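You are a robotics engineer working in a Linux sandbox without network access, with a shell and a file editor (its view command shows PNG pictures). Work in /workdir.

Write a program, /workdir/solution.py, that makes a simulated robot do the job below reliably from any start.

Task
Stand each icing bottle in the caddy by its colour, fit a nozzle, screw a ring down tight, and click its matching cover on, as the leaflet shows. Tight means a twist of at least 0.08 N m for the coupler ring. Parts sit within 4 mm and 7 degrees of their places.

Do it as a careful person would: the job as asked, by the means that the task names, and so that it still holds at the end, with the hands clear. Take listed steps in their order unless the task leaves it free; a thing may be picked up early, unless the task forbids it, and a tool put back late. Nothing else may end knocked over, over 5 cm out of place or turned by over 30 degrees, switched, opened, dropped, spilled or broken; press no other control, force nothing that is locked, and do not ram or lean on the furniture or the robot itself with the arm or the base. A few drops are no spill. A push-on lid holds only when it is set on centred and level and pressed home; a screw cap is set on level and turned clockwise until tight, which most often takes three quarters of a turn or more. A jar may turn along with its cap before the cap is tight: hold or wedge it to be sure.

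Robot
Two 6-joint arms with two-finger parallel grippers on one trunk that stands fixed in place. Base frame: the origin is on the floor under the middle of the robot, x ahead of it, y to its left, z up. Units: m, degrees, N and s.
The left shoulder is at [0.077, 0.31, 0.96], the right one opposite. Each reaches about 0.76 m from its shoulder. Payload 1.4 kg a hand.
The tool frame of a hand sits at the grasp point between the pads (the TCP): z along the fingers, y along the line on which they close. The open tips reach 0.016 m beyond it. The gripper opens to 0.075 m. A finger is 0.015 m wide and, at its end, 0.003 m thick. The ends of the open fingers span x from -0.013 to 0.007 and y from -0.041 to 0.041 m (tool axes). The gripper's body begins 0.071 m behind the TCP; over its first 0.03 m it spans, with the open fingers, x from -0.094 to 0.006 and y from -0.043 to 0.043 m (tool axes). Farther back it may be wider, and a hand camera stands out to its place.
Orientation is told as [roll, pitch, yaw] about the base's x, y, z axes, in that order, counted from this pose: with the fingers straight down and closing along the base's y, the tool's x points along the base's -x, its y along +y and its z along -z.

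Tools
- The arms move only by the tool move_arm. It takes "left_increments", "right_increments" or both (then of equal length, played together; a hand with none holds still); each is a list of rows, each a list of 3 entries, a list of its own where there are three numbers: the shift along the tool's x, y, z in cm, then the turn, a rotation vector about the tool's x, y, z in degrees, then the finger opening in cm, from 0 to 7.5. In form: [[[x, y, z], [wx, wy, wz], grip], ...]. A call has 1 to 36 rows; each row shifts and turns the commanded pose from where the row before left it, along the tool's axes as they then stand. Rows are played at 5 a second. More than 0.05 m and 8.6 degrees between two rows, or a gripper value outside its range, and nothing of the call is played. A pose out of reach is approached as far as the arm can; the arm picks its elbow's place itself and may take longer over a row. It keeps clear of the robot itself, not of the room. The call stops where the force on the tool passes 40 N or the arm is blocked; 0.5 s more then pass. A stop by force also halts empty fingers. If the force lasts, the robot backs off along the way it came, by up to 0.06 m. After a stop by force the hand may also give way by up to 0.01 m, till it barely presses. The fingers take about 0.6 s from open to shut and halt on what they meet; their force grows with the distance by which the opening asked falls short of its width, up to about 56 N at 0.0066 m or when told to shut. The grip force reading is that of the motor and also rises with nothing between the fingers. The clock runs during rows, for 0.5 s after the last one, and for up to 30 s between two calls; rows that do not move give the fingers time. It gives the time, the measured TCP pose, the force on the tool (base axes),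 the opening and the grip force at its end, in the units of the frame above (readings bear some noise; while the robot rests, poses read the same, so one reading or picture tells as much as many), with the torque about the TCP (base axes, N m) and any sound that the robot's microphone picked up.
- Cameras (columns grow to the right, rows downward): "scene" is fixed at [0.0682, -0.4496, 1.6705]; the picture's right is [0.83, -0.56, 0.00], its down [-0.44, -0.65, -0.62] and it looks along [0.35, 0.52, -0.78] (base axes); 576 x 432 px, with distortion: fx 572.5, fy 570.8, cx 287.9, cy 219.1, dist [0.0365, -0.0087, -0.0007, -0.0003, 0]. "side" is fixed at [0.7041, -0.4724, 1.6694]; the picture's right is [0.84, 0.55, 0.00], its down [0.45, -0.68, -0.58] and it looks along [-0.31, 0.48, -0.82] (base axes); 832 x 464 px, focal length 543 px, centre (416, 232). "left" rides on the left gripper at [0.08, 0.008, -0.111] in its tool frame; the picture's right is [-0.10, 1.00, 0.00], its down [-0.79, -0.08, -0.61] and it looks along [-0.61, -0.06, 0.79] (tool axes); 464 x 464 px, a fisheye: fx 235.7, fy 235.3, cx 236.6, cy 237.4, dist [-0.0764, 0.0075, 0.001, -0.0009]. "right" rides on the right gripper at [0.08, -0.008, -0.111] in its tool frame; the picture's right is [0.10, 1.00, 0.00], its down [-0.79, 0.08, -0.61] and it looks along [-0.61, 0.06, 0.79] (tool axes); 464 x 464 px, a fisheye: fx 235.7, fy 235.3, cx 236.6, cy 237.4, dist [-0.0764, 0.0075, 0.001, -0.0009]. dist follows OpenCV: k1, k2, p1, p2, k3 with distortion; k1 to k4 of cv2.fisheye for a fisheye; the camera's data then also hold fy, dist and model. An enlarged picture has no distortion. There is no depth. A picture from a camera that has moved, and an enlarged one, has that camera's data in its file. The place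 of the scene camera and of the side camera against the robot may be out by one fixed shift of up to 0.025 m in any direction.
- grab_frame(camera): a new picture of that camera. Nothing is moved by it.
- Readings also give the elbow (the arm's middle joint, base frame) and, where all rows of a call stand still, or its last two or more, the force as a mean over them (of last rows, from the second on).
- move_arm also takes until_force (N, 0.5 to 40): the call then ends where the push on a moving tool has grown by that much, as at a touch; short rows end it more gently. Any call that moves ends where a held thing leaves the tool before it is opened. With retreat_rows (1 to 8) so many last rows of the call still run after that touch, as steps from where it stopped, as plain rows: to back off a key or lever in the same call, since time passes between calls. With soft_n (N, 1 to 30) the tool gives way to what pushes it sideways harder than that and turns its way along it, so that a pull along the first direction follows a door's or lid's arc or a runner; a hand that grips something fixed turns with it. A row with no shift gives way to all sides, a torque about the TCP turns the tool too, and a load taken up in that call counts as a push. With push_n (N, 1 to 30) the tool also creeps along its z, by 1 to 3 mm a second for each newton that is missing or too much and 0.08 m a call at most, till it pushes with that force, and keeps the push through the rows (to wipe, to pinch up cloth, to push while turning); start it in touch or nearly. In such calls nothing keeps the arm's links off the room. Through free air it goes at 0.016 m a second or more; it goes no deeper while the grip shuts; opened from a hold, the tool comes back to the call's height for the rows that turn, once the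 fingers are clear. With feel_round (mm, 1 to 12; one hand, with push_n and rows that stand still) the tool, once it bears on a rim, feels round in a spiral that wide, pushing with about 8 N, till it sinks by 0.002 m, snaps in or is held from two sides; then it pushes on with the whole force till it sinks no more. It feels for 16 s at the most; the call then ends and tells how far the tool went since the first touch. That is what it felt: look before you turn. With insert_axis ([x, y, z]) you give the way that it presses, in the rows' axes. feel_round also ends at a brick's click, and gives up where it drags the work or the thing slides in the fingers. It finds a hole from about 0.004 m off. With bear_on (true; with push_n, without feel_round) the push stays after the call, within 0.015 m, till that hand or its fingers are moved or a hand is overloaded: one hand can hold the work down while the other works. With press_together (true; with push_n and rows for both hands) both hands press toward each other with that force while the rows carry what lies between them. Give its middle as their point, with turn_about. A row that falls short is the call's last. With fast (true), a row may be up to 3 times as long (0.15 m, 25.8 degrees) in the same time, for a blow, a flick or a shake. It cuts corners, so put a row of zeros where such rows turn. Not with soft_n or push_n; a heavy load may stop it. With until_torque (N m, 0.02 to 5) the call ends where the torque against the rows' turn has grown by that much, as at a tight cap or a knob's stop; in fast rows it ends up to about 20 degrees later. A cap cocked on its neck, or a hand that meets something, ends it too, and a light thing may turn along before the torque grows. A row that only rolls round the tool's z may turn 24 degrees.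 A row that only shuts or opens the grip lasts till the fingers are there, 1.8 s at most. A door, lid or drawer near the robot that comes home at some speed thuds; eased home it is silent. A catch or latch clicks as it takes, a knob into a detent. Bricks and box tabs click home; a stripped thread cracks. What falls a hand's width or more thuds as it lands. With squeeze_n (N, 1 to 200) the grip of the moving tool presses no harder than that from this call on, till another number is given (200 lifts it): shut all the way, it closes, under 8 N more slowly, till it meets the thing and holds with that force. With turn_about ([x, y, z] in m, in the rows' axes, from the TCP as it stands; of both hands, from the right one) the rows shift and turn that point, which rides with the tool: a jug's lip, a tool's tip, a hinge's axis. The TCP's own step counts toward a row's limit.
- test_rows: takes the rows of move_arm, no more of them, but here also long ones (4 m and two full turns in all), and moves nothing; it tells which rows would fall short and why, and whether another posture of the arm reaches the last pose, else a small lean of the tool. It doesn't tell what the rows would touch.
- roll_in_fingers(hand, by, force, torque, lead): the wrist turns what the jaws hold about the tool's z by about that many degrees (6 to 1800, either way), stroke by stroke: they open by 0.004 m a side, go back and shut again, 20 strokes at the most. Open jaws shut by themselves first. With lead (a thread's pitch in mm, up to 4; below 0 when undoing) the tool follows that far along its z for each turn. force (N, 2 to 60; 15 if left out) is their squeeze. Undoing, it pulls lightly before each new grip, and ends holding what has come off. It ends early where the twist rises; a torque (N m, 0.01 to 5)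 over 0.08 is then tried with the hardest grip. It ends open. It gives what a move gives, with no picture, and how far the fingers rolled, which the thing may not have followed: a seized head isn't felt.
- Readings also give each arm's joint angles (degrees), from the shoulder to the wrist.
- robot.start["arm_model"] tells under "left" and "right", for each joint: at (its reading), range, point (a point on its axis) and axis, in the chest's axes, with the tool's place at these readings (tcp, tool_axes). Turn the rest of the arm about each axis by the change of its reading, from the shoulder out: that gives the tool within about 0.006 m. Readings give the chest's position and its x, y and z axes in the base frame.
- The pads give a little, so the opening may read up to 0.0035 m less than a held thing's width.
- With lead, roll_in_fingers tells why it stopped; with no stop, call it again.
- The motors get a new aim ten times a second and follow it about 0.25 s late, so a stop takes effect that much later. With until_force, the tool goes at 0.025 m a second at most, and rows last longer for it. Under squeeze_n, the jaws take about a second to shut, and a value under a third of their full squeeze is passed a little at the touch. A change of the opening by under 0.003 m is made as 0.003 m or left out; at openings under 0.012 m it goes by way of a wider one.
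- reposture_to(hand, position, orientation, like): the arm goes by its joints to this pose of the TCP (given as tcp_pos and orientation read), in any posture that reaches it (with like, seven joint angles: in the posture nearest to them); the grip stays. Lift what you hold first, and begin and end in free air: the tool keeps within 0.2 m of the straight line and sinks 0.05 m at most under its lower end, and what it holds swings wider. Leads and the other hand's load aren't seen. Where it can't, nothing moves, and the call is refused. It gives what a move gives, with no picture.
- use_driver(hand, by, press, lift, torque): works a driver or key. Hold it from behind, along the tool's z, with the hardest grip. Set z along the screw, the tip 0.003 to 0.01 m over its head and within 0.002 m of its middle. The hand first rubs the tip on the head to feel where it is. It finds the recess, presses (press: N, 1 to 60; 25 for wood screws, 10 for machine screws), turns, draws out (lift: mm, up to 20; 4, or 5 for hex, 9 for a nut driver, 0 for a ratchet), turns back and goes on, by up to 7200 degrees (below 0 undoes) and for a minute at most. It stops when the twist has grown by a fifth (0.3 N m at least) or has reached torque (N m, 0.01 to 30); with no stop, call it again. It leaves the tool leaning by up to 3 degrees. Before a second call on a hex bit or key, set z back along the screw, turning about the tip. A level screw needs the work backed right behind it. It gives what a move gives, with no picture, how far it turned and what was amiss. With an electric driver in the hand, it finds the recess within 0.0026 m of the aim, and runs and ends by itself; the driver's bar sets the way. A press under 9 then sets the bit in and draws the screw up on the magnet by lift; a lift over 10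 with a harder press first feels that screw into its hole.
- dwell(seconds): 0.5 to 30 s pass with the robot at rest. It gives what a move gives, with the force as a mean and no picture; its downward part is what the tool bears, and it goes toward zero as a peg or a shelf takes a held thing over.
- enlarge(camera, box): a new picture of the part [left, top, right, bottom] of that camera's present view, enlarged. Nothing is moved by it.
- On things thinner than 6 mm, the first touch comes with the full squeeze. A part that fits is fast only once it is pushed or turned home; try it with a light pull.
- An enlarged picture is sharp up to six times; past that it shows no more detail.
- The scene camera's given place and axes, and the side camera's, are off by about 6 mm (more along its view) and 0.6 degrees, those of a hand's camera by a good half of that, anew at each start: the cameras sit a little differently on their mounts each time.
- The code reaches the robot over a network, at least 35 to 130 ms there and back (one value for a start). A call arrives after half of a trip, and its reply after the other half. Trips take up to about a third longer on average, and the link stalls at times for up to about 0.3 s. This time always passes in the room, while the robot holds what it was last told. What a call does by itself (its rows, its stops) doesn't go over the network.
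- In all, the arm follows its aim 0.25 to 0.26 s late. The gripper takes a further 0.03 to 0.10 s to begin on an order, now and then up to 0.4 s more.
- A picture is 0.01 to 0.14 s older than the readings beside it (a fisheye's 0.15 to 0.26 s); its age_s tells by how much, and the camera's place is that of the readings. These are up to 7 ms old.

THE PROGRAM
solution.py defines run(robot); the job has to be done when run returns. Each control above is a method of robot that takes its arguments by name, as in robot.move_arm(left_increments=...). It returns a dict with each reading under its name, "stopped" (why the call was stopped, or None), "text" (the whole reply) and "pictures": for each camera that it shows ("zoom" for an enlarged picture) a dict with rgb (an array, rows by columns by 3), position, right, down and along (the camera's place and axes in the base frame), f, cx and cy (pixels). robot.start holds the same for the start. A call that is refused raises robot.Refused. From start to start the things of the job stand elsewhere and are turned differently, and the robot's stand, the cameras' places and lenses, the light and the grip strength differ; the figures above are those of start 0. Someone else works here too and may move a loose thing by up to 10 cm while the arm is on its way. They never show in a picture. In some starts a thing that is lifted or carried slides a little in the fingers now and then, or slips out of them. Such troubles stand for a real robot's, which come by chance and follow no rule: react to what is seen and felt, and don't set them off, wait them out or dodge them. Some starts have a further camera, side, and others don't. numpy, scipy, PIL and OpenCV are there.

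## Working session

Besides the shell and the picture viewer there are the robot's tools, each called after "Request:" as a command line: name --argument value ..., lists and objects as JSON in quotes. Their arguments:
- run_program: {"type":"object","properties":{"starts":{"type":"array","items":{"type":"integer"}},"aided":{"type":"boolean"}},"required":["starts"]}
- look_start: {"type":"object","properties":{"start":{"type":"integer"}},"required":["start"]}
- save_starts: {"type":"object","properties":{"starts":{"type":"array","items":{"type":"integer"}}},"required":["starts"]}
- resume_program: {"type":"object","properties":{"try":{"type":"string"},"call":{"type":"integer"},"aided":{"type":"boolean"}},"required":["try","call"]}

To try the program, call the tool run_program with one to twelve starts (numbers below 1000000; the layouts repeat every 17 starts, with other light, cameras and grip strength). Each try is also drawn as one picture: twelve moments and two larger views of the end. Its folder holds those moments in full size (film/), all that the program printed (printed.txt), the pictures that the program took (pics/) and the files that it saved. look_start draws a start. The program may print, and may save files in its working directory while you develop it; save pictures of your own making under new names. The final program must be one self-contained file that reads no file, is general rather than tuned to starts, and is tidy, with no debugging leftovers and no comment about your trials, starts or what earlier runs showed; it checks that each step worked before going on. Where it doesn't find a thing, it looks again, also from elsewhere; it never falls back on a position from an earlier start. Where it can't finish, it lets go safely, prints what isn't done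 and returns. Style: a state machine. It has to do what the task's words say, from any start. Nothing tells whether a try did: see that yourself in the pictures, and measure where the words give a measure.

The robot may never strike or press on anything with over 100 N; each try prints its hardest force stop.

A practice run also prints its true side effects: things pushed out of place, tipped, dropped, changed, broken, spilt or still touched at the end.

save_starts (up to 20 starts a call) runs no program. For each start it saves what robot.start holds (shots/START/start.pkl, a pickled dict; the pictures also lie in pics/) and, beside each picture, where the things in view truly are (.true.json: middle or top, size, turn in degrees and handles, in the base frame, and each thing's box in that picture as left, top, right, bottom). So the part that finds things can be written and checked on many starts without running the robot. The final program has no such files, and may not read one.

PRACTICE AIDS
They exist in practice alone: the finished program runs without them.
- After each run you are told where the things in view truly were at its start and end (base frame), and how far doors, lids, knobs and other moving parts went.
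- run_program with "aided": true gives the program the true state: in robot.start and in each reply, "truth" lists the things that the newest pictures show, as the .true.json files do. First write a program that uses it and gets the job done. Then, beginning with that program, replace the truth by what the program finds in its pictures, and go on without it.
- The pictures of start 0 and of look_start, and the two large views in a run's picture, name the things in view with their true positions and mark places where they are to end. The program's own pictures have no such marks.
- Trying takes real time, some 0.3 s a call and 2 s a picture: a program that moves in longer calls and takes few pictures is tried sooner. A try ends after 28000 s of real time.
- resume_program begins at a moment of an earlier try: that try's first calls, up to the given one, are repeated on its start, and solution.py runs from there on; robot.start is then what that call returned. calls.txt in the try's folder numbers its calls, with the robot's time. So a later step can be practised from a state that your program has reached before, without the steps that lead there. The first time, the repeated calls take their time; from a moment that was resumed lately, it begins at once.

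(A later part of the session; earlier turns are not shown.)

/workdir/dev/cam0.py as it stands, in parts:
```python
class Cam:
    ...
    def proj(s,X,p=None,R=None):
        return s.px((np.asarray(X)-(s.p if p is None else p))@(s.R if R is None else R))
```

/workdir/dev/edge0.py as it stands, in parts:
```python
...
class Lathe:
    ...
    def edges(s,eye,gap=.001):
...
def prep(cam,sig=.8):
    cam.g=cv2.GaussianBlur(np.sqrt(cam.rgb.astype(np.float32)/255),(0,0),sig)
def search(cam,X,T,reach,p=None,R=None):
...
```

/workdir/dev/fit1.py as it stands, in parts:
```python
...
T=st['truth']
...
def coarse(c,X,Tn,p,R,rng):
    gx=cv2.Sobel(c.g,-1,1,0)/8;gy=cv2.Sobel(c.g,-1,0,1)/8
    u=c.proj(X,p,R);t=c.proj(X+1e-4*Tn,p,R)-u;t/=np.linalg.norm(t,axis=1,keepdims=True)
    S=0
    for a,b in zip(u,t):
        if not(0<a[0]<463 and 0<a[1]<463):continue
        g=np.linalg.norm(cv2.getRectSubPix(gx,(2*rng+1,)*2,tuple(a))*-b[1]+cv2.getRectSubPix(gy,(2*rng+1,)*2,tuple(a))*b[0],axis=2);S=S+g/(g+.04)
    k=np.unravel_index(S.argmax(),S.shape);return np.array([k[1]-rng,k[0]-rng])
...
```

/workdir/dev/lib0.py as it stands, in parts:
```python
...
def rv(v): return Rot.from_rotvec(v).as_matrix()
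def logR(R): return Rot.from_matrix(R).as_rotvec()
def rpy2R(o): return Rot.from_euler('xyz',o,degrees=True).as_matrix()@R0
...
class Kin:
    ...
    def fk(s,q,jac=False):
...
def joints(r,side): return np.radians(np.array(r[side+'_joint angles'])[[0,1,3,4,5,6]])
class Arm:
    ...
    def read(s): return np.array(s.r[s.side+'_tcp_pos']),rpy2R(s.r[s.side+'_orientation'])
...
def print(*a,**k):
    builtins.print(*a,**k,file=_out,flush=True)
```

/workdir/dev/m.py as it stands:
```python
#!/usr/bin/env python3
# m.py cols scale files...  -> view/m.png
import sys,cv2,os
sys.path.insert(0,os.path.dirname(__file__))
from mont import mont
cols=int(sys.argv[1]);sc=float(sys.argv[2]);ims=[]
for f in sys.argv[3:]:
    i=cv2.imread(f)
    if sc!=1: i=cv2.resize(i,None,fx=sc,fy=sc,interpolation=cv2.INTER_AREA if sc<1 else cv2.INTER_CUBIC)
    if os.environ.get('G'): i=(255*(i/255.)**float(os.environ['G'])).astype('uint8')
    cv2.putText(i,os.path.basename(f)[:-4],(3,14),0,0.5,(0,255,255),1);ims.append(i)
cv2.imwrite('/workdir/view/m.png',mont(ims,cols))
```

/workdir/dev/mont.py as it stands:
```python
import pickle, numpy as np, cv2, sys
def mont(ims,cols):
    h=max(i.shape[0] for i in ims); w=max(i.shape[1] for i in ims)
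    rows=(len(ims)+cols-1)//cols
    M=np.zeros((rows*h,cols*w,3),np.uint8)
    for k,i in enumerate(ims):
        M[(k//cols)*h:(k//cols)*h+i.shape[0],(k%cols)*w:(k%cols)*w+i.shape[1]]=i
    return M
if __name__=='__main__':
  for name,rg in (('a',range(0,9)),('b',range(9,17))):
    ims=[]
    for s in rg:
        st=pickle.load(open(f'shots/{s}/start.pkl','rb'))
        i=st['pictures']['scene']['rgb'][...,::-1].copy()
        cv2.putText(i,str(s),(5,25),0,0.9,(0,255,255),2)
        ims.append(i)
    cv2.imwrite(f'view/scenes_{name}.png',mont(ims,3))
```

View /workdir/view/m.png

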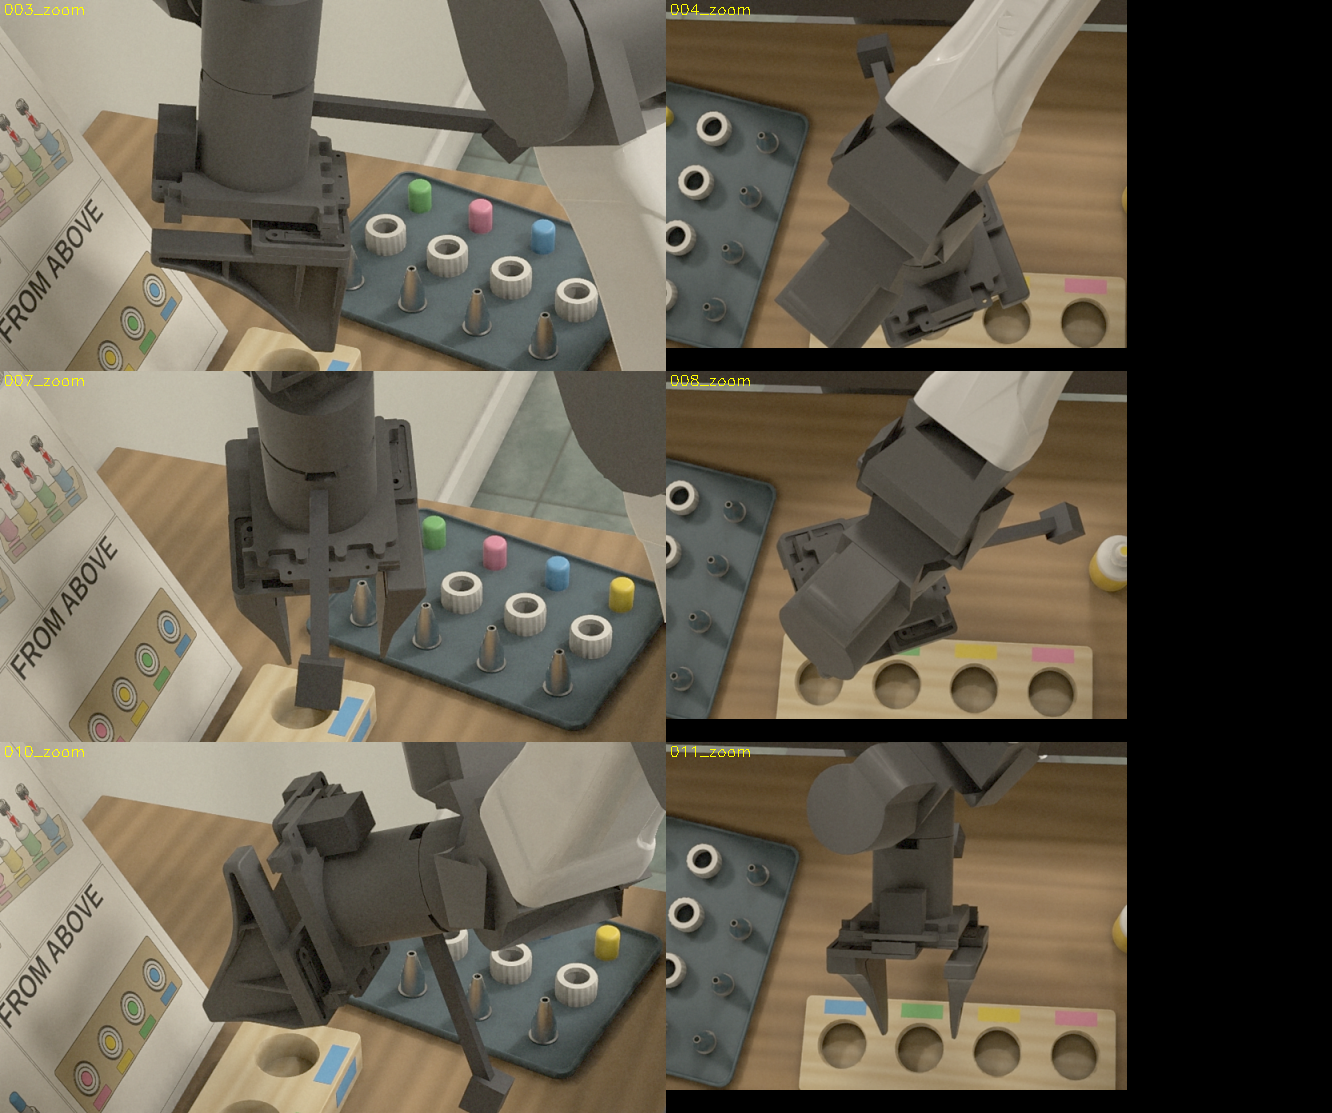

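```bash
cd /workdir; cat > dev/fit4.py <<'E'
__name__='x';exec(open('dev/fit1.py').read())
out,shots,st=pickle.load(open('runs/007_start1/shots.pkl','rb'))
# rectify top face with read pose
ims=[]
for r,pic,z in shots[:2]:
    c=Cam(pic);a=np.radians(-91);u=np.array([np.cos(a),np.sin(a),0]);v=np.array([-u[1],u[0],0])
    gx,gy=np.meshgrid(np.arange(-160,160,.4)/1e3,np.arange(-60,60,.4)/1e3)
    X=np.array([.421,.087,.768])+gx[...,None]*u-gy[...,None]*v
    acc=np.zeros(gx.shape+(3,),np.uint8)
    for cc in [c]+[Cam(k) for k in z]:
        U=cc.proj(X).astype(np.float32);im=cv2.remap(cc.rgb,U[...,0],U[...,1],cv2.INTER_LINEAR);ok=(U>0).all(-1)&(U<462).all(-1);acc[ok]=im[ok]
    ims.append(acc[...,::-1])
a=mont(ims,1)
b=mont([cv2.resize(shots[3][2][1]['rgb'][...,::-1],(400,400)),cv2.resize(shots[4][2][1]['rgb'][...,::-1],(400,400))],2)
cv2.imwrite('view/m.png',(255*(np.vstack([a,b])/255.)**.7).astype(np.uint8))
E
python3 dev/fit4.py
```

```text
(no output)
```

View /workdir/view/m.png

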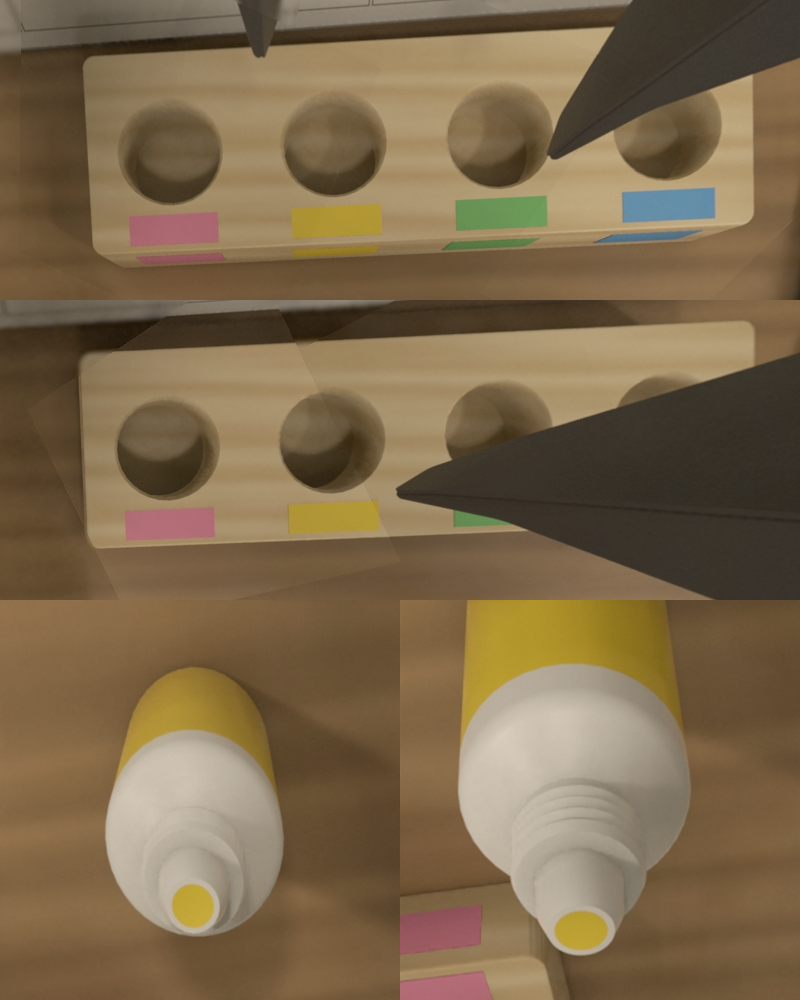

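```bash
cd /workdir; cat > dev/fit5.py <<'E'
__name__='x';exec(open('dev/fit1.py').read())
out,shots,st=pickle.load(open('runs/007_start1/shots.pkl','rb'))
def line(a,b,n): 
    a=np.array(a,float);b=np.array(b,float);return a+np.linspace(.08,.92,n)[:,None]*(b-a),np.tile((b-a)/np.linalg.norm(b-a),(n,1))
def cad(d):
    pitch,rh,hy,W,ty,tl,tw=d;P=[]
    for i in range(4):
        x=(i-1.5)*pitch;a=np.linspace(0,2*np.pi,60,endpoint=False)
        P.append((np.c_[x+rh*np.cos(a),hy+rh*np.sin(a),0*a],np.c_[-np.sin(a),np.cos(a),0*a]))
        C=[(x-tl,ty-tw,0.1),(x+tl,ty-tw,0.1),(x+tl,ty+tw,0.1),(x-tl,ty+tw,0.1)]
        P+=[line(C[k],C[(k+1)%4],(20,8)[k%2]) for k in range(4)]
    C=[(-133,-W,0),(133,-W,0),(133,W,0),(-133,W,0)]
    P+=[line(C[k],C[(k+1)%4],(80,30)[k%2]) for k in range(4)]
    return np.vstack([p[0] for p in P])/1e3,np.vstack([p[1] for p in P])
Rc=rv([0,0,np.radians(-91)]);o=np.array([.421,.087,.768])
d=np.array([66,20.8,1,39,-29,18,6.]);V=[]
for r,pic,z in shots[:3]:
    c=Cam(pic);prep(c);X,Tn=cad(d);X=X@Rc.T+o;Tn=Tn@Rc.T;p,R=c.p,c.R
    sh=coarse(c,X,Tn,p,R,20);u=c.proj(X,p,R);w=least_squares(lambda w:(c.proj(X,p,R@rv(np.r_[w,0]))-u-sh).ravel(),[0,0]).x;R=R@rv(np.r_[w,0])
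    zz=[Cam(k) for k in z];[prep(k) for k in zz];V.append([p,R,c,zz])
for it,reach in enumerate([5,4,3,3,2,6,5,4,3,3]):
    X,Tn=cad(d);M=[[(c,)+search(c,X@Rc.T+o,Tn@Rc.T,reach,v[0],v[1]) for c in ([v[2]] if it<5 else v[3])] for v in V]
    def res(x):
        X=cad(d+x[:7]*(it>1))[0]@Rc.T+o
        return np.concatenate([((c.proj(X[ok],v[0]+x[7+6*k:10+6*k]*1e-3,rv(x[10+6*k:13+6*k]*.01)@v[1])-w[ok])*n[ok]).sum(1) for k,v in enumerate(V) for c,w,n,ok,b in M[k]]+[x*1e-3])
    s=least_squares(res,np.zeros(25),loss='cauchy',f_scale=reach/6);x=s.x;d=d+x[:7]*(it>1)
    for k,v in enumerate(V): v[0]=v[0]+x[7+6*k:10+6*k]*1e-3;v[1]=rv(x[10+6*k:13+6*k]*.01)@v[1]
    if it in(4,9):print(d,np.median(abs(s.fun)))
for v in V: print(v[0]-v[2].p,np.degrees(logR(v[1]@v[2].R.T)))
# bottle: unwarp onto the vertical plane through the axis, facing the camera
def bot(d):
    zb,rt,rd=d[:3]
    return Lathe([(19,0),(19,59),(17,64),(11.5,69),(11.5,80),(8,80.1),(rt,94)],[(19,zb),(rt,94),(rd,94),(18.7,.6)],[(19,3,19,56)])
d=np.array([52.,5.8,4.2]);ims=[]
for r,pic,z in shots[3:]:
    cams=[Cam(k) for k in z];[prep(c) for c in cams];c=cams[0];o=np.array([.312,.24,.74]);p,R=c.p,c.R
    X,Tn,_=bot(d).edges(p-o);X=X+o
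    sh=coarse(c,X,Tn,p,R,40);u=c.proj(X,p,R);w=least_squares(lambda w:(c.proj(X,p,R@rv(np.r_[w,0]))-u-sh).ravel(),[0,0]).x;R=R@rv(np.r_[w,0])
    for reach in (16,12,10,8,6,4,4,4):
        X,Tn,I=bot(d).edges(p-o);M=[search(c,X+o,Tn,reach,p,R) for c in cams]
        def res(x):
            Y=X.copy();Y[I==0,2]+=x[6]*1e-3;Y[I==1,:2]*=1+x[7]/d[1];Y[I==2,:2]*=1+x[8]/d[2]
            return np.concatenate([((c.proj(Y[ok]+o,p+x[:3]*1e-3,rv(x[3:6]*.01)@R)-v[ok])*n[ok]).sum(1) for c,(v,n,ok,b) in zip(cams,M)]+[x*.05])
        s=least_squares(res,np.zeros(9),loss='cauchy',f_scale=reach/5);x=s.x;p=p+x[:3]*1e-3;R=rv(x[3:6]*.01)@R;d=d+x[6:]
    print(d,np.median(abs(s.fun)),p-c.p,np.degrees(logR(R@c.R.T)))
    im=cams[1].rgb[...,::-1].copy()
    B=Lathe([(19,0),(19,59),(17,64),(11.5,69),(11.5,80),(8,80.1),(d[1],94)],[(19,d[0]),(d[1],94),(d[2],94),(19,60),(11.5,80),(8,80.2),(11.5,70)],[(19,3,19,58),(11.5,70,11.5,80),(8,80.1,d[1],94)])
    for u in cams[1].proj(B.edges(p-o)[0]+o,p,R): cv2.circle(im,tuple(int(round(x)) for x in u),1,(0,0,255),-1)
    ims.append(im)
cv2.imwrite('view/m.png',mont(ims,2))
E
python3 dev/fit5.py
```

```text
[ 65.8852  20.4305   0.0109  40.2043 -30.934   17.856    5.7912] 0.20946842199485263
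[ 66.2511  21.1449  -0.0228  39.8449 -30.9346  18.1568   6.0469] 0.25366720826335754
[0.0055 0.0065 0.0051] [ 1.1096  2.148  -2.4568]
[0.0113 0.0039 0.0038] [ 0.9473  3.0165 -2.5383]
[0.0057 0.0076 0.0073] [1.2364 4.1786 0.1974]
[56.4128  4.5977  4.5864] 0.14532730755027468 [ 0.0468  0.0486 -0.0014] [  2.0589   1.6605 -66.6455]
[57.1315  4.4544  4.4478] 0.15461429320504694 [ 0.0001 -0.      0.0014] [1.1463 2.5499 1.2334]
```

View /workdir/view/m.png

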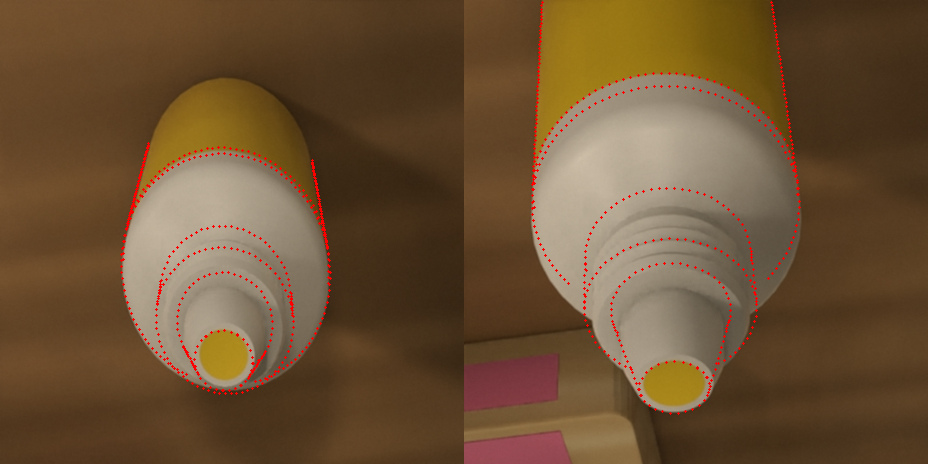

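```bash
cd /workdir; cat > dev/fing1.py <<'E'
__name__='x';exec(open('dev/fit1.py').read())
import json
def load(n):
    d=json.load(open(f'runs/004_start1/pics/{n}.json'));d['rgb']=cv2.imread(f'runs/004_start1/pics/{n}.png')[...,::-1].copy();return Cam(d)
mp=np.array([0.0805,-0.0078,-0.1109])+[.002,-.0003,0];mR=rv(np.radians([.33,.21,.42]))@Rot.from_matrix(np.array([[0.0973,-0.7871,-0.6091],[0.9953,0.077,0.0595],[0,-0.612,0.7909]])).as_matrix()
ims=[]
S=4
for n,o in (('073_zoom',.0751),('079_zoom',0),('071_right',.0751),('076_right',.0303)):
    c=load(n);row=[]
    for sg in (1,-1):
        a,z=np.meshgrid(np.arange(-10,40,1/S)/1e3,np.arange(-70,25,1/S)/1e3)
        X=np.stack([0*a+.006,sg*(o/2+a),z],-1);U=c.proj(X,mp,mR).astype(np.float32);im=cv2.remap(c.rgb,U[...,0],U[...,1],cv2.INTER_LINEAR)[...,::-1]
        im=(255*(im/255.)**.5).astype(np.uint8)
        im[::10*S,::4]=(0,0,255);im[::4,::10*S]=(0,0,255);row.append(im)
    for sg in (1,-1):
        a,z=np.meshgrid(np.arange(-60,15,1/S)/1e3,np.arange(-70,25,1/S)/1e3)
        X=np.stack([a,0*a+sg*(o/2),z],-1);U=c.proj(X,mp,mR).astype(np.float32);im=cv2.remap(c.rgb,U[...,0],U[...,1],cv2.INTER_LINEAR)[...,::-1]
        im=(255*(im/255.)**.5).astype(np.uint8)
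        im[::10*S,::4]=(0,0,255);im[::4,::10*S]=(0,0,255);row.append(im)
    ims.append(np.hstack(row))
cv2.imwrite('view/m.png',np.vstack(ims[:3]))
E
python3 dev/fing1.py
```

```text
(no output)
```

View /workdir/view/m.png

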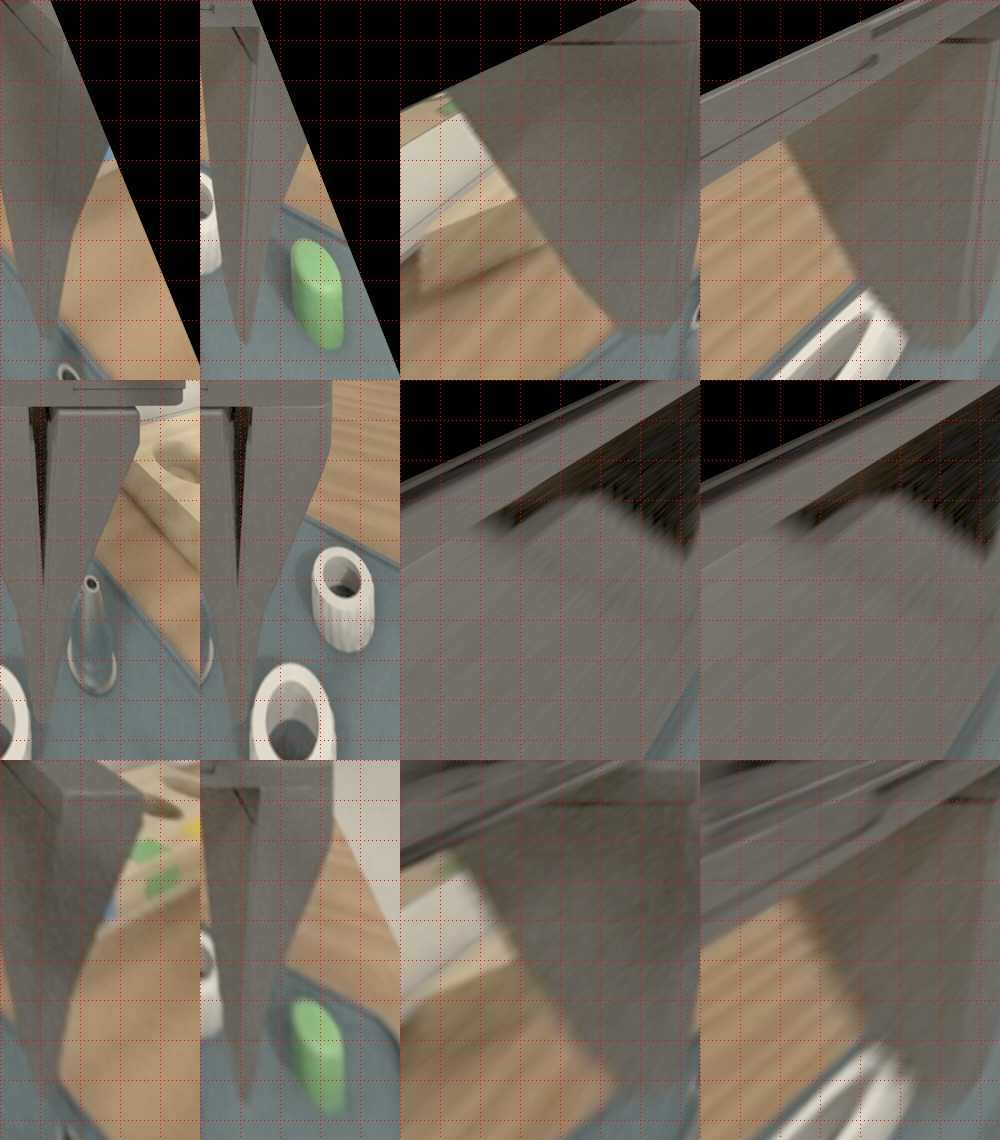

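```bash
cd /workdir; cat > dev/fing2.py <<'E'
__name__='x';exec(open('dev/fit1.py').read())
import json
ZO=np.array([13,0,-10,-20,-30,-40,-50.]);ZI=np.array([12,0,-15,-30.])
d=np.array([3,5.3,7,11.5,16,19.5,22.5, -7.5,-16,-27,-37, 0,0,0.3,1.2, 16.])
def model(d,o):
    X=[];T=[]
    for sg in (1,-1):
        for V in (np.c_[0*ZO+6,d[:7],ZO],np.c_[d[7:11],d[11:15],ZI],np.array([[-4,1.,d[15]],[3,1,d[15]]])):
            V=V*[1,sg,1]/1e3+[0,sg*o/2,0]
            for a,b in zip(V[:-1],V[1:]):
                X.append(a+np.linspace(.06,.94,8)[:,None]*(b-a));T.append(np.tile((b-a)/np.linalg.norm(b-a),(8,1)))
    return np.vstack(X),np.vstack(T)
V=[]
for s in range(17):
    st=pickle.load(open(f'shots/{s}/start.pkl','rb'))
    for h in ('left','right'):
        c=Cam(st['pictures'][h]);prep(c,.6);pt=np.array(st[h+'_tcp_pos']);Rt=rpy2R(st[h+'_orientation'])
        g=1 if h=='left' else -1
        mp=np.array([.0805,.0078*g,-.1109]);mR=Rot.from_matrix(np.array([[-0.0973*g,-0.7871,-0.6091],[0.9953,-0.077*g,-0.0595*g],[0,-0.612,0.7909]])).as_matrix()
        assert np.abs(Rt.T@(c.p-pt)-mp).max()<5e-4 and np.abs(Rt.T@c.R-mR).max()<3e-3
        V.append(dict(s=s,h=h,mp=mp,mR=mR,x=np.zeros(6),pics=[(c,st[h+'_opening'])]))
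def load(n):
    d=json.load(open(f'runs/004_start1/pics/{n}.json'));d['rgb']=cv2.imread(f'runs/004_start1/pics/{n}.png')[...,::-1].copy();c=Cam(d);prep(c,.6);return c
V[3]['pics']+=[(load(n),o) for n,o in (('073_zoom',.0751),('071_right',.0751),('076_right',.0303))]+[(Cam(pic),.0751) for r,pic in shots[:6]]
for c,o in V[3]['pics']:prep(c,.6)
def pose(v,x): return v['mp']+x[:3]*1e-3,rv(np.radians(x[3:]))@v['mR']
for v in V:
    c,o=v['pics'][0];X,Tn=model(d,o);sh=coarse(c,X,Tn,*pose(v,v['x']),12);u=c.proj(X,*pose(v,v['x']))
    v['x']=least_squares(lambda x:np.r_[(c.proj(X,*pose(v,x))-u-sh).ravel(),x*[1,1,1,6,6,6]*5],np.zeros(6)).x
from scipy.sparse import lil_matrix
for reach in (4,3,3,2,2,1.5,1.5):
    M=[[(c,o)+search(c,*model(d,o),reach*c.f[0]/236,*pose(v,v['x'])) for c,o in v['pics']] for v in V]
    def blk(x,k):
        v=V[k];y=x[16+6*k:22+6*k]
        return np.concatenate([((c.proj(model(x[:16],o)[0][ok],*pose(v,y))-w[ok])*n[ok]).sum(1)/.3 for c,o,w,n,ok,b in M[k]])
    x=np.r_[d,np.concatenate([v['x'] for v in V])]
    for it in range(3):
        H=np.diag(np.r_[np.ones(16)*.3,np.tile([1/4,1/4,1/4,11,11,11],34)]);H[11,11]=H[12,12]=400;b=-H@np.r_[x[:16]-d,x[16:]]
        for k in range(34):
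            idx=np.r_[:16,16+6*k:22+6*k];r=blk(x,k);J=np.array([(blk(x+np.eye(len(x))[i]*.01,k)-r)/.01 for i in idx]).T;w=.1/(1+r**2)
            H[np.ix_(idx,idx)]+=J.T@(J*w[:,None]);b[idx]-=J.T@(w*r)
        x=x+np.linalg.solve(H,b)
    d=x[:16]
    for k,v in enumerate(V): v['x']=x[16+6*k:22+6*k]
print(d.round(2));A=np.array([v['x'] for v in V]);print(A.mean(0),A.std(0));print(A[2:4]);print([round(float(np.median(abs(blk(x,k))))*.3,2) for k in range(34)])
E
time python3 dev/fing2.py
```

```text
Traceback (most recent call last):
  File "/workdir/dev/fing2.py", line 20, in <module>
    assert np.abs(Rt.T@(c.p-pt)-mp).max()<5e-4 and np.abs(Rt.T@c.R-mR).max()<3e-3
           ^^^^^^^^^^^^^^^^^^^^^^^^^^^^^^^^^^^^^^^^^^^^^^^^^^^^^^^^^^^^^^^^^^^^^^
AssertionError

real	0m0.500s
user	0m0.591s
sys	0m0.088s
```

```bash
cd /workdir; python3 - <<'E'
__name__='x';exec(open('dev/fit1.py').read())
for s in range(17):
    st=pickle.load(open(f'shots/{s}/start.pkl','rb'))
    for h in ('left','right'):
        c=Cam(st['pictures'][h]);pt=np.array(st[h+'_tcp_pos']);Rt=rpy2R(st[h+'_orientation'])
        if h=='left' or s<3: print(s,h,Rt.T@(c.p-pt),(Rt.T@c.R)[:,2],(Rt.T@c.R)[:,0],c.f,c.c,c.rgb.shape,c.model,c.k)
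E
```

```text
0 left [ 0.0807  0.0085 -0.11  ] [-0.6096 -0.0581  0.7906] [-0.0955  0.9954 -0.0005] [235.7 235.3] [236.1 236.9] (464, 464, 3) fisheye [-0.0764  0.0075  0.001  -0.0009]
0 right [ 0.0808 -0.0082 -0.1109] [-0.6096  0.0606  0.7904] [ 0.098   0.9952 -0.0007] [235.7 235.3] [236.1 236.9] (464, 464, 3) fisheye [-0.0764  0.0075  0.001  -0.0009]
1 left [ 0.0796  0.0082 -0.1102] [-0.6093 -0.0595  0.7907] [-0.0972  0.9953  0.0001] [235.7 235.3] [236.1 236.9] (464, 464, 3) fisheye [-0.0764  0.0075  0.001  -0.0009]
1 right [ 0.0806 -0.0076 -0.1105] [-0.6099  0.0591  0.7903] [0.0968 0.9953 0.0003] [235.7 235.3] [236.1 236.9] (464, 464, 3) fisheye [-0.0764  0.0075  0.001  -0.0009]
2 left [ 0.0798  0.0078 -0.11  ] [-0.6103 -0.0597  0.7899] [-0.0966  0.9953  0.0006] [235.7 235.3] [236.1 236.9] (464, 464, 3) fisheye [-0.0764  0.0075  0.001  -0.0009]
2 right [ 0.0806 -0.0079 -0.1109] [-0.6088  0.0605  0.791 ] [ 0.0988  0.9951 -0.0001] [235.7 235.3] [236.1 236.9] (464, 464, 3) fisheye [-0.0764  0.0075  0.001  -0.0009]
3 left [ 0.0816  0.0069 -0.1095] [-0.6079 -0.0596  0.7917] [-0.0993  0.9951 -0.0014] [235.7 235.3] [236.1 236.9] (464, 464, 3) fisheye [-0.0764  0.0075  0.001  -0.0009]
4 left [ 0.0808  0.0069 -0.1098] [-0.6089 -0.0584  0.7911] [-0.0961  0.9954 -0.0005] [235.7 235.3] [236.1 236.9] (464, 464, 3) fisheye [-0.0764  0.0075  0.001  -0.0009]
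5 left [ 0.0803  0.0086 -0.1102] [-0.6084 -0.0596  0.7914] [-0.0978  0.9952 -0.0003] [235.7 235.3] [236.1 236.9] (464, 464, 3) fisheye [-0.0764  0.0075  0.001  -0.0009]
6 left [ 0.0799  0.0081 -0.1101] [-0.6085 -0.0601  0.7913] [-0.0982  0.9952  0.0001] [235.7 235.3] [236.1 236.9] (464, 464, 3) fisheye [-0.0764  0.0075  0.001  -0.0009]
7 left [ 0.0797  0.0073 -0.1104] [-0.6092 -0.0579  0.7909] [-0.0954  0.9954 -0.0007] [235.7 235.3] [236.1 236.9] (464, 464, 3) fisheye [-0.0764  0.0075  0.001  -0.0009]
8 left [ 0.0803  0.0085 -0.1102] [-0.609  -0.0602  0.7909] [-0.098   0.9952  0.0003] [235.7 235.3] [236.1 236.9] (464, 464, 3) fisheye [-0.0764  0.0075  0.001  -0.0009]
9 left [ 0.0805  0.0082 -0.1104] [-0.6086 -0.0607  0.7912] [-0.0979  0.9952  0.001 ] [235.7 235.3] [236.1 236.9] (464, 464, 3) fisheye [-0.0764  0.0075  0.001  -0.0009]
10 left [ 0.0799  0.0073 -0.1099] [-0.6097 -0.0589  0.7904] [-0.0986  0.9951 -0.0018] [235.7 235.3] [236.1 236.9] (464, 464, 3) fisheye [-0.0764  0.0075  0.001  -0.0009]
11 left [ 0.0801  0.0089 -0.1099] [-0.6095 -0.0588  0.7906] [-0.096   0.9954 -0.    ] [235.7 235.3] [236.1 236.9] (464, 464, 3) fisheye [-0.0764  0.0075  0.001  -0.0009]
12 left [ 0.0813  0.0077 -0.1102] [-0.6096 -0.0595  0.7905] [-0.0978  0.9952 -0.0005] [235.7 235.3] [236.1 236.9] (464, 464, 3) fisheye [-0.0764  0.0075  0.001  -0.0009]
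13 left [ 0.0799  0.0078 -0.1101] [-0.6096 -0.0607  0.7904] [-0.0967  0.9953  0.0018] [235.7 235.3] [236.1 236.9] (464, 464, 3) fisheye [-0.0764  0.0075  0.001  -0.0009]
14 left [ 0.0797  0.0082 -0.11  ] [-0.6092 -0.0584  0.7909] [-0.0953  0.9955  0.0002] [235.7 235.3] [236.1 236.9] (464, 464, 3) fisheye [-0.0764  0.0075  0.001  -0.0009]
15 left [ 0.0807  0.007  -0.11  ] [-0.6098 -0.0583  0.7904] [-0.0964  0.9953 -0.0009] [235.7 235.3] [236.1 236.9] (464, 464, 3) fisheye [-0.0764  0.0075  0.001  -0.0009]
16 left [ 0.08    0.0078 -0.1103] [-0.6089 -0.0599  0.791 ] [-0.0982  0.9952 -0.0002] [235.7 235.3] [236.1 236.9] (464, 464, 3) fisheye [-0.0764  0.0075  0.001  -0.0009]
```

```bash
cd /workdir; python3 - <<'E'
__name__='x';exec(open('dev/fit1.py').read())
K=Kin('right');A=[];B=[];C=[]
for r,pic in shots:
    c=Cam(pic);pt=np.array(r['right_tcp_pos']);Rt=rpy2R(r['right_orientation']);p,R=K.fk(joints(r,'right'))
    A.append(Rt.T@(c.p-pt));B.append(p-pt);C.append(R.T@(c.p-p))
for a in (A,B,C): print(1e3*np.mean(a,0),1e3*np.std(a,0))
for s in range(8):
    st=pickle.load(open(f'shots/{s}/start.pkl','rb'));h='left';K=Kin(h)
    c=Cam(st['pictures'][h]);pt=np.array(st[h+'_tcp_pos']);Rt=rpy2R(st[h+'_orientation']);q=np.radians(np.array(st['arm_model'][h]['at'])[[0,1,3,4,5,6]]);p,R=K.fk(q)
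    print(s,1e3*(p-pt),1e3*R.T@(c.p-p),np.degrees(logR(R@Rt.T)),st['chest position'])
E
```

```text
[  80.4763   -7.7781 -110.915 ] [0.1984 0.1949 0.1526]
[ 0.0105 -0.0249  0.02  ] [0.2354 0.2009 0.1847]
[  80.451    -7.7528 -110.8987] [0.211  0.1956 0.2066]
0 [ 0.1183 -0.0082  0.0238] [  80.8129    8.5206 -109.9959] [-0.0131 -0.0161  0.0303] [-0.0, -0.0001, 0.9601]
1 [ 0.1236  0.133  -0.1206] [  79.7393    8.1411 -110.3151] [ 0.0142 -0.0155  0.0191] [0.0, -0.0, 0.96]
2 [ 0.0349 -0.2104  0.0707] [  79.7657    7.9067 -109.9645] [-0.0442 -0.0505  0.0193] [0.0001, 0.0001, 0.9598]
3 [ 0.1684 -0.0557  0.248 ] [  81.7705    7.006  -109.2463] [ 0.0349  0.0132 -0.0188] [-0.0001, -0.0, 0.96]
4 [-0.0718 -0.0808 -0.1087] [  80.7457    6.9705 -109.8406] [-0.0142  0.0255  0.0306] [0.0001, -0.0, 0.9599]
5 [-0.0409 -0.1451  0.1182] [  80.3154    8.7025 -110.0623] [ 0.011   0.0428 -0.0092] [0.0001, 0.0003, 0.9602]
6 [ 0.005  -0.1095  0.1796] [  79.8858    8.2715 -109.9015] [-0.0095  0.0091  0.0307] [-0.0, 0.0, 0.9599]
7 [ 0.0924 -0.0573  0.059 ] [  79.8299    7.4709 -110.341 ] [ 0.0423 -0.0052 -0.0019] [0.0001, 0.0, 0.96]
```

```bash
cd /workdir; sed -i '/assert np.abs/d; s/mp=np.array(\[.0805,.0078\*g,-.1109\])/mp=np.array([.0803,.0078*g,-.1105])/' dev/fing2.py; time python3 dev/fing2.py
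```

```text
[  3.4    5.72   7.47  11.49  15.73  19.92  23.94  -8.2  -18.5  -34.53 -46.75   0.07   0.12   1.64   2.32  18.83]
[ 0.5493 -0.1918  0.1598 -0.0736  0.0319  0.0208] [2.6632 1.9917 2.7063 0.1723 0.1288 0.1399]
[[ 0.9565 -0.0608 -0.6157  0.1003  0.0814 -0.075 ]
 [ 2.3362 -1.8966  0.2974  0.1446  0.155  -0.0241]]
[0.13, 0.12, 0.13, 0.14, 0.13, 0.12, 0.14, 0.15, 0.12, 0.1, 0.12, 0.13, 0.12, 0.16, 0.22, 0.15, 0.1, 0.11, 0.17, 0.13, 0.12, 0.18, 0.11, 0.13, 0.19, 0.09, 0.13, 0.09, 0.13, 0.16, 0.09, 0.13, 0.11, 0.1]
real	0m8.805s
user	0m8.777s
sys	0m0.228s
```

```bash
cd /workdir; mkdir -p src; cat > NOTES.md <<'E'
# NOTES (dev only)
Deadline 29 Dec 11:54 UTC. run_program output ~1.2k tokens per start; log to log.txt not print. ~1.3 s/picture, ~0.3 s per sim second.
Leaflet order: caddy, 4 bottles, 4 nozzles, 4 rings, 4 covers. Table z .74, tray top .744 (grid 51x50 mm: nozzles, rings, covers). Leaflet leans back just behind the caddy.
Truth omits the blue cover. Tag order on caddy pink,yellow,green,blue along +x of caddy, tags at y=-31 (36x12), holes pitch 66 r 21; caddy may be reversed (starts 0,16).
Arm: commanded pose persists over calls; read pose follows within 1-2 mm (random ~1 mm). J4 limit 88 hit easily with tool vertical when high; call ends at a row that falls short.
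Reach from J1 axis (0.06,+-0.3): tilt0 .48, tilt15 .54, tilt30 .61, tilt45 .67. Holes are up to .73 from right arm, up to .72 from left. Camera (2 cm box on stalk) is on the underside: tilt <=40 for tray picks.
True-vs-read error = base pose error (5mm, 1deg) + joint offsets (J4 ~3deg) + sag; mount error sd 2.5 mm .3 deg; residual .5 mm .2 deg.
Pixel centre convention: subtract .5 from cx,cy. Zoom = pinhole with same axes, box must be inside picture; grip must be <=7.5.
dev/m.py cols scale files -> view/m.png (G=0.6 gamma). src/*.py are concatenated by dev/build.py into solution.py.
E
cat > src/a_base.py <<'E'
import numpy as np
import cv2
from scipy.spatial.transform import Rotation

MM = 1e-3
DEG = np.pi / 180
UP = np.array([0.0, 0.0, 1.0])
TABLE_Z = 0.740
TRAY_Z = 0.744
FINGERS_DOWN = np.diag([-1.0, 1.0, -1.0])


# ---------------------------------------------------------------- geometry

def rot(vector):
    return cv2.Rodrigues(np.asarray(vector, float))[0]


def rotvec(matrix):
    return Rotation.from_matrix(matrix).as_rotvec()


def unit(v):
    v = np.asarray(v, float)
    return v / (np.linalg.norm(v, axis=-1, keepdims=True) + 1e-12)


def skew(v):
    return np.array([[0, -v[2], v[1]], [v[2], 0, -v[0]], [-v[1], v[0], 0]])


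def wrap(angle):
    return (angle + np.pi) % (2 * np.pi) - np.pi


def heading(v):
    return np.arctan2(v[1], v[0])


def flat(angle):
    return np.array([np.cos(angle), np.sin(angle), 0.0])


def angle_between(a, b):
    return np.arctan2(np.linalg.norm(np.cross(a, b)), a @ b)


def turn_onto(a, b):
    """The smallest rotation that takes direction a to direction b."""
    return rot(unit(np.cross(a, b)) * angle_between(a, b))


def attitude(yaw, tilt):
    """Tool axes with a level closing line and the fingers leaning out towards yaw."""
    return rot([0, 0, yaw]) @ rot([0, -tilt, 0]) @ FINGERS_DOWN


class Pose:
    """A rigid placement: origin p and axes R."""

    def __init__(self, p=(0, 0, 0), R=None):
        self.p = np.array(p, float)
        self.R = np.eye(3) if R is None else np.array(R, float)

    def __matmul__(self, other):
        return Pose(self.p + self.R @ other.p, self.R @ other.R)

    def inverse(self):
        return Pose(-self.R.T @ self.p, self.R.T)

    def apply(self, points):
        return np.asarray(points) @ self.R.T + self.p

    def local(self, points):
        return (np.asarray(points) - self.p) @ self.R

    def shifted(self, shift):
        return Pose(self.p + shift, self.R)

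    def nudged(self, twist):
        """Shifted by twist[:3] and turned about its own origin by twist[3:]."""
        return Pose(self.p + twist[:3], rot(twist[3:]) @ self.R)

    def turned(self, vector, centre):
        turn = rot(vector)
        return Pose(centre + turn @ (self.p - centre), turn @ self.R)

    def twist_to(self, other):
        return np.r_[other.p - self.p, rotvec(other.R @ self.R.T)]

    @property
    def axis(self):
        return self.R[:, 2]


def twist_map(origin, point, axes=np.eye(3)):
    """Maps a twist about origin, given in those axes, to a base-axes twist about point."""
    return np.block([[axes, -skew(point - origin) @ axes], [np.zeros((3, 3)), axes]])


class Chain:
    """One arm's kinematics, from the robot's own arm model."""

    JOINTS = [0, 1, 3, 4, 5, 6]
    LINK_MASS = np.array([0.1, 1.5, 1.0, 0.45, 0.4, 0.6])

    def __init__(self, model, chest):
        pick = self.JOINTS
        self.points = np.array(model["point"])[pick] + chest
        self.axes = unit(np.array(model["axis"])[pick])
        self.zero = np.array(model["at"])[pick] * DEG
        self.low, self.high = np.array(model["range"])[pick].T * DEG
        self.tool = Pose(np.array(model["tcp"]) + chest,
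                         Rotation.from_matrix(np.array(model["tool_axes"]).T).as_matrix())
        self.base = self.points[0]

    def forward(self, q):
        """The tool's pose, and each joint's point and axis."""
        R, t = np.eye(3), np.zeros(3)
        points, axes = np.empty((6, 3)), np.empty((6, 3))
        for i in range(6):
            points[i], axes[i] = R @ self.points[i] + t, R @ self.axes[i]
            R = R @ rot(self.axes[i] * (q[i] - self.zero[i]))
            t = points[i] - R @ self.points[i]
        return Pose(t, R) @ self.tool, points, axes

    def solve(self, goal, q):
        """Joint angles near q that give this pose, or None."""
        q = np.array(q, float)
        for _ in range(25):
            tool, points, axes = self.forward(q)
            miss = tool.twist_to(goal)
            if np.abs(miss).max() < 2e-5:
                return q
            J = np.vstack([np.cross(axes, tool.p - points).T, axes.T])
            step = J.T @ np.linalg.solve(J @ J.T + 1e-5 * np.eye(6), miss)
            q += step * min(1.0, 0.5 / np.abs(step).max())
            q[2] = max(q[2], 16 * DEG)
        return None

    def margin(self, q):
        """How far the posture is from a joint's end or a stretched elbow."""
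        if q is None:
            return -1.0
        return min((q - self.low).min(), (self.high - q).min(), q[2] - 26 * DEG)

    def weight_torque(self, q):
        tool, points, axes = self.forward(q)
        middles = (points + np.vstack([points[1:], tool.p])) / 2
        weights = -9.81 * self.LINK_MASS[:, None] * UP
        return np.array([axes[i] @ np.cross(middles[i:] - points[i], weights[i:]).sum(0) for i in range(6)])
E
cat > src/b_vision.py <<'E'


# ---------------------------------------------------------------- pictures

class Picture:
    """One picture with its lens; points are given in the camera's own axes."""

    def __init__(self, data):
        self.rgb = data["rgb"]
        self.size = np.array(self.rgb.shape[1::-1])
        self.focal = np.array([data["f"], data.get("fy", data["f"])], float)
        self.centre = np.array([data["cx"], data["cy"]], float) - 0.5
        self.lens = data.get("model")
        self.dist = np.array(data.get("dist", np.zeros(5)), float)
        axes = np.array([data["right"], data["down"], data["along"]], float).T
        self.given = Pose(data["position"], Rotation.from_matrix(axes).as_matrix())
        self.soft = cv2.GaussianBlur(self.rgb.astype(np.float32), (0, 0), 0.7 if self.lens else 1.0)

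    def project(self, points):
        xy, z, k = points[..., :2], points[..., 2:], self.dist
        if self.lens == "fisheye":
            r = np.linalg.norm(xy, axis=-1, keepdims=True) + 1e-12
            a = np.minimum(np.arctan2(r, z), 1.5)
            u = xy / r * a * (1 + a**2 * (k[0] + a**2 * (k[1] + a**2 * (k[2] + a**2 * k[3]))))
        else:
            u = xy / np.maximum(z, 1e-3)
            r2 = np.minimum((u * u).sum(-1, keepdims=True), 2.0)
            u = u * (1 + r2 * (k[0] + r2 * k[1]))
        return u * self.focal + self.centre

    def rays(self, pixels):
        u = (np.asarray(pixels, float) - self.centre) / self.focal
        seen = np.linalg.norm(u, axis=-1, keepdims=True) + 1e-12
        a, k = seen, self.dist
        for _ in range(8):
            a = seen / (1 + a**2 * (k[0] + a**2 * k[1]))
        if self.lens == "fisheye":
            return np.concatenate([u / seen * np.sin(a), np.cos(a)], -1)
        return unit(np.concatenate([u / seen * a, np.ones_like(a)], -1))

    def shows(self, pixels, border=3):
        inside = ((pixels > border) & (pixels < self.size - 1 - border)).all(-1)
        if self.lens == "fisheye":
            inside &= np.linalg.norm(pixels - self.centre, axis=-1) < self.size[0] / 2 - border
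        return inside

    def sample(self, pixels):
        grid = np.asarray(pixels, np.float32).reshape(len(pixels), -1, 2)
        out = cv2.remap(self.soft, grid[..., 0], grid[..., 1], cv2.INTER_CUBIC, borderMode=cv2.BORDER_REPLICATE)
        return out.reshape(np.shape(pixels)[:-1] + (3,))


# ---------------------------------------------------------------- shapes

ANY, LIGHT, DARK, TINT = range(4)     # what marks an edge; LIGHT and DARK tell of its inner side


class Edges:
    """Points on a shape's visible edges, each with a tangent, a step to the inner side and a cue."""

    def __init__(self, points, tangents, inward, cues):
        self.points, self.tangents, self.inward, self.cues = points, tangents, inward, cues

    @staticmethod
    def join(parts):
        return Edges(*(np.concatenate([getattr(e, name) for e in parts])
                       for name in ("points", "tangents", "inward", "cues")))

    @staticmethod
    def circle(centre, radius, cue, gap):
        a = np.linspace(0, 2 * np.pi, max(16, int(2 * np.pi * radius / gap)), endpoint=False)
        out = np.c_[np.cos(a), np.sin(a), 0 * a]
        return Edges(centre + radius * out, np.cross(UP, out), -out, np.full(len(a), cue))

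    @staticmethod
    def line(a, b, inward, cue, gap):
        a, b = np.asarray(a, float), np.asarray(b, float)
        n = max(2, int(np.linalg.norm(b - a) / gap))
        share = (np.arange(n)[:, None] + 0.5) / n
        return Edges(a + share * (b - a), np.tile(unit(b - a), (n, 1)), np.tile(inward, (n, 1)), np.full(n, cue))

    def only(self, keep):
        return Edges(self.points[keep], self.tangents[keep], self.inward[keep], self.cues[keep])


class Lathe:
    """A round part about its z axis, with its foot at the origin. All figures are in mm.

    outline and bore are (radius, height) pairs; rims are (radius, height, cue) creases or colour
    borders; walls are (radius, height, radius, height, cue) stretches that show as silhouettes.
    """

    STEPS = np.r_[np.arange(1, 12), np.arange(12, 110, 2)] * MM

    def __init__(self, outline, rims, walls, bore=None):
        self.outline = np.array(outline) * MM
        self.bore = None if bore is None else np.array(bore) * MM
        self.rims = [(r * MM, z * MM, cue) for r, z, cue in rims]
        self.walls = [(*(np.array(wall[:4]) * MM), wall[4]) for wall in walls]
        self.radius, self.height = self.outline.max(0)
        self.middle = UP * self.height / 2
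        self.span = np.hypot(self.radius, self.height / 2)

    def hides(self, points, eye, grow):
        """Which points the part hides from the eye."""
        sight = unit(eye - points)
        ahead = np.maximum(((self.middle - points) * sight).sum(1) - self.span, 0)
        near = np.linalg.norm(np.cross(self.middle - points, sight), axis=1) < self.span + abs(grow)
        way = points[near, None] + sight[near, None] * (ahead[near, None] + self.STEPS)[..., None]
        r, z = np.hypot(way[..., 0], way[..., 1]), way[..., 2]
        solid = (z > -grow) & (z < self.height + grow) & (r < np.interp(z, *self.outline.T[::-1]) + grow)
        if self.bore is not None:
            solid &= r > np.interp(z, *self.bore.T[::-1]) - grow
        hidden = np.zeros(len(points), bool)
        hidden[near] = solid.any(1)
        return hidden

    def edges(self, eye, gap):
        parts = [Edges.circle(UP * z, r, cue, gap) for r, z, cue in self.rims]
        for r0, z0, r1, z1, cue in self.walls:
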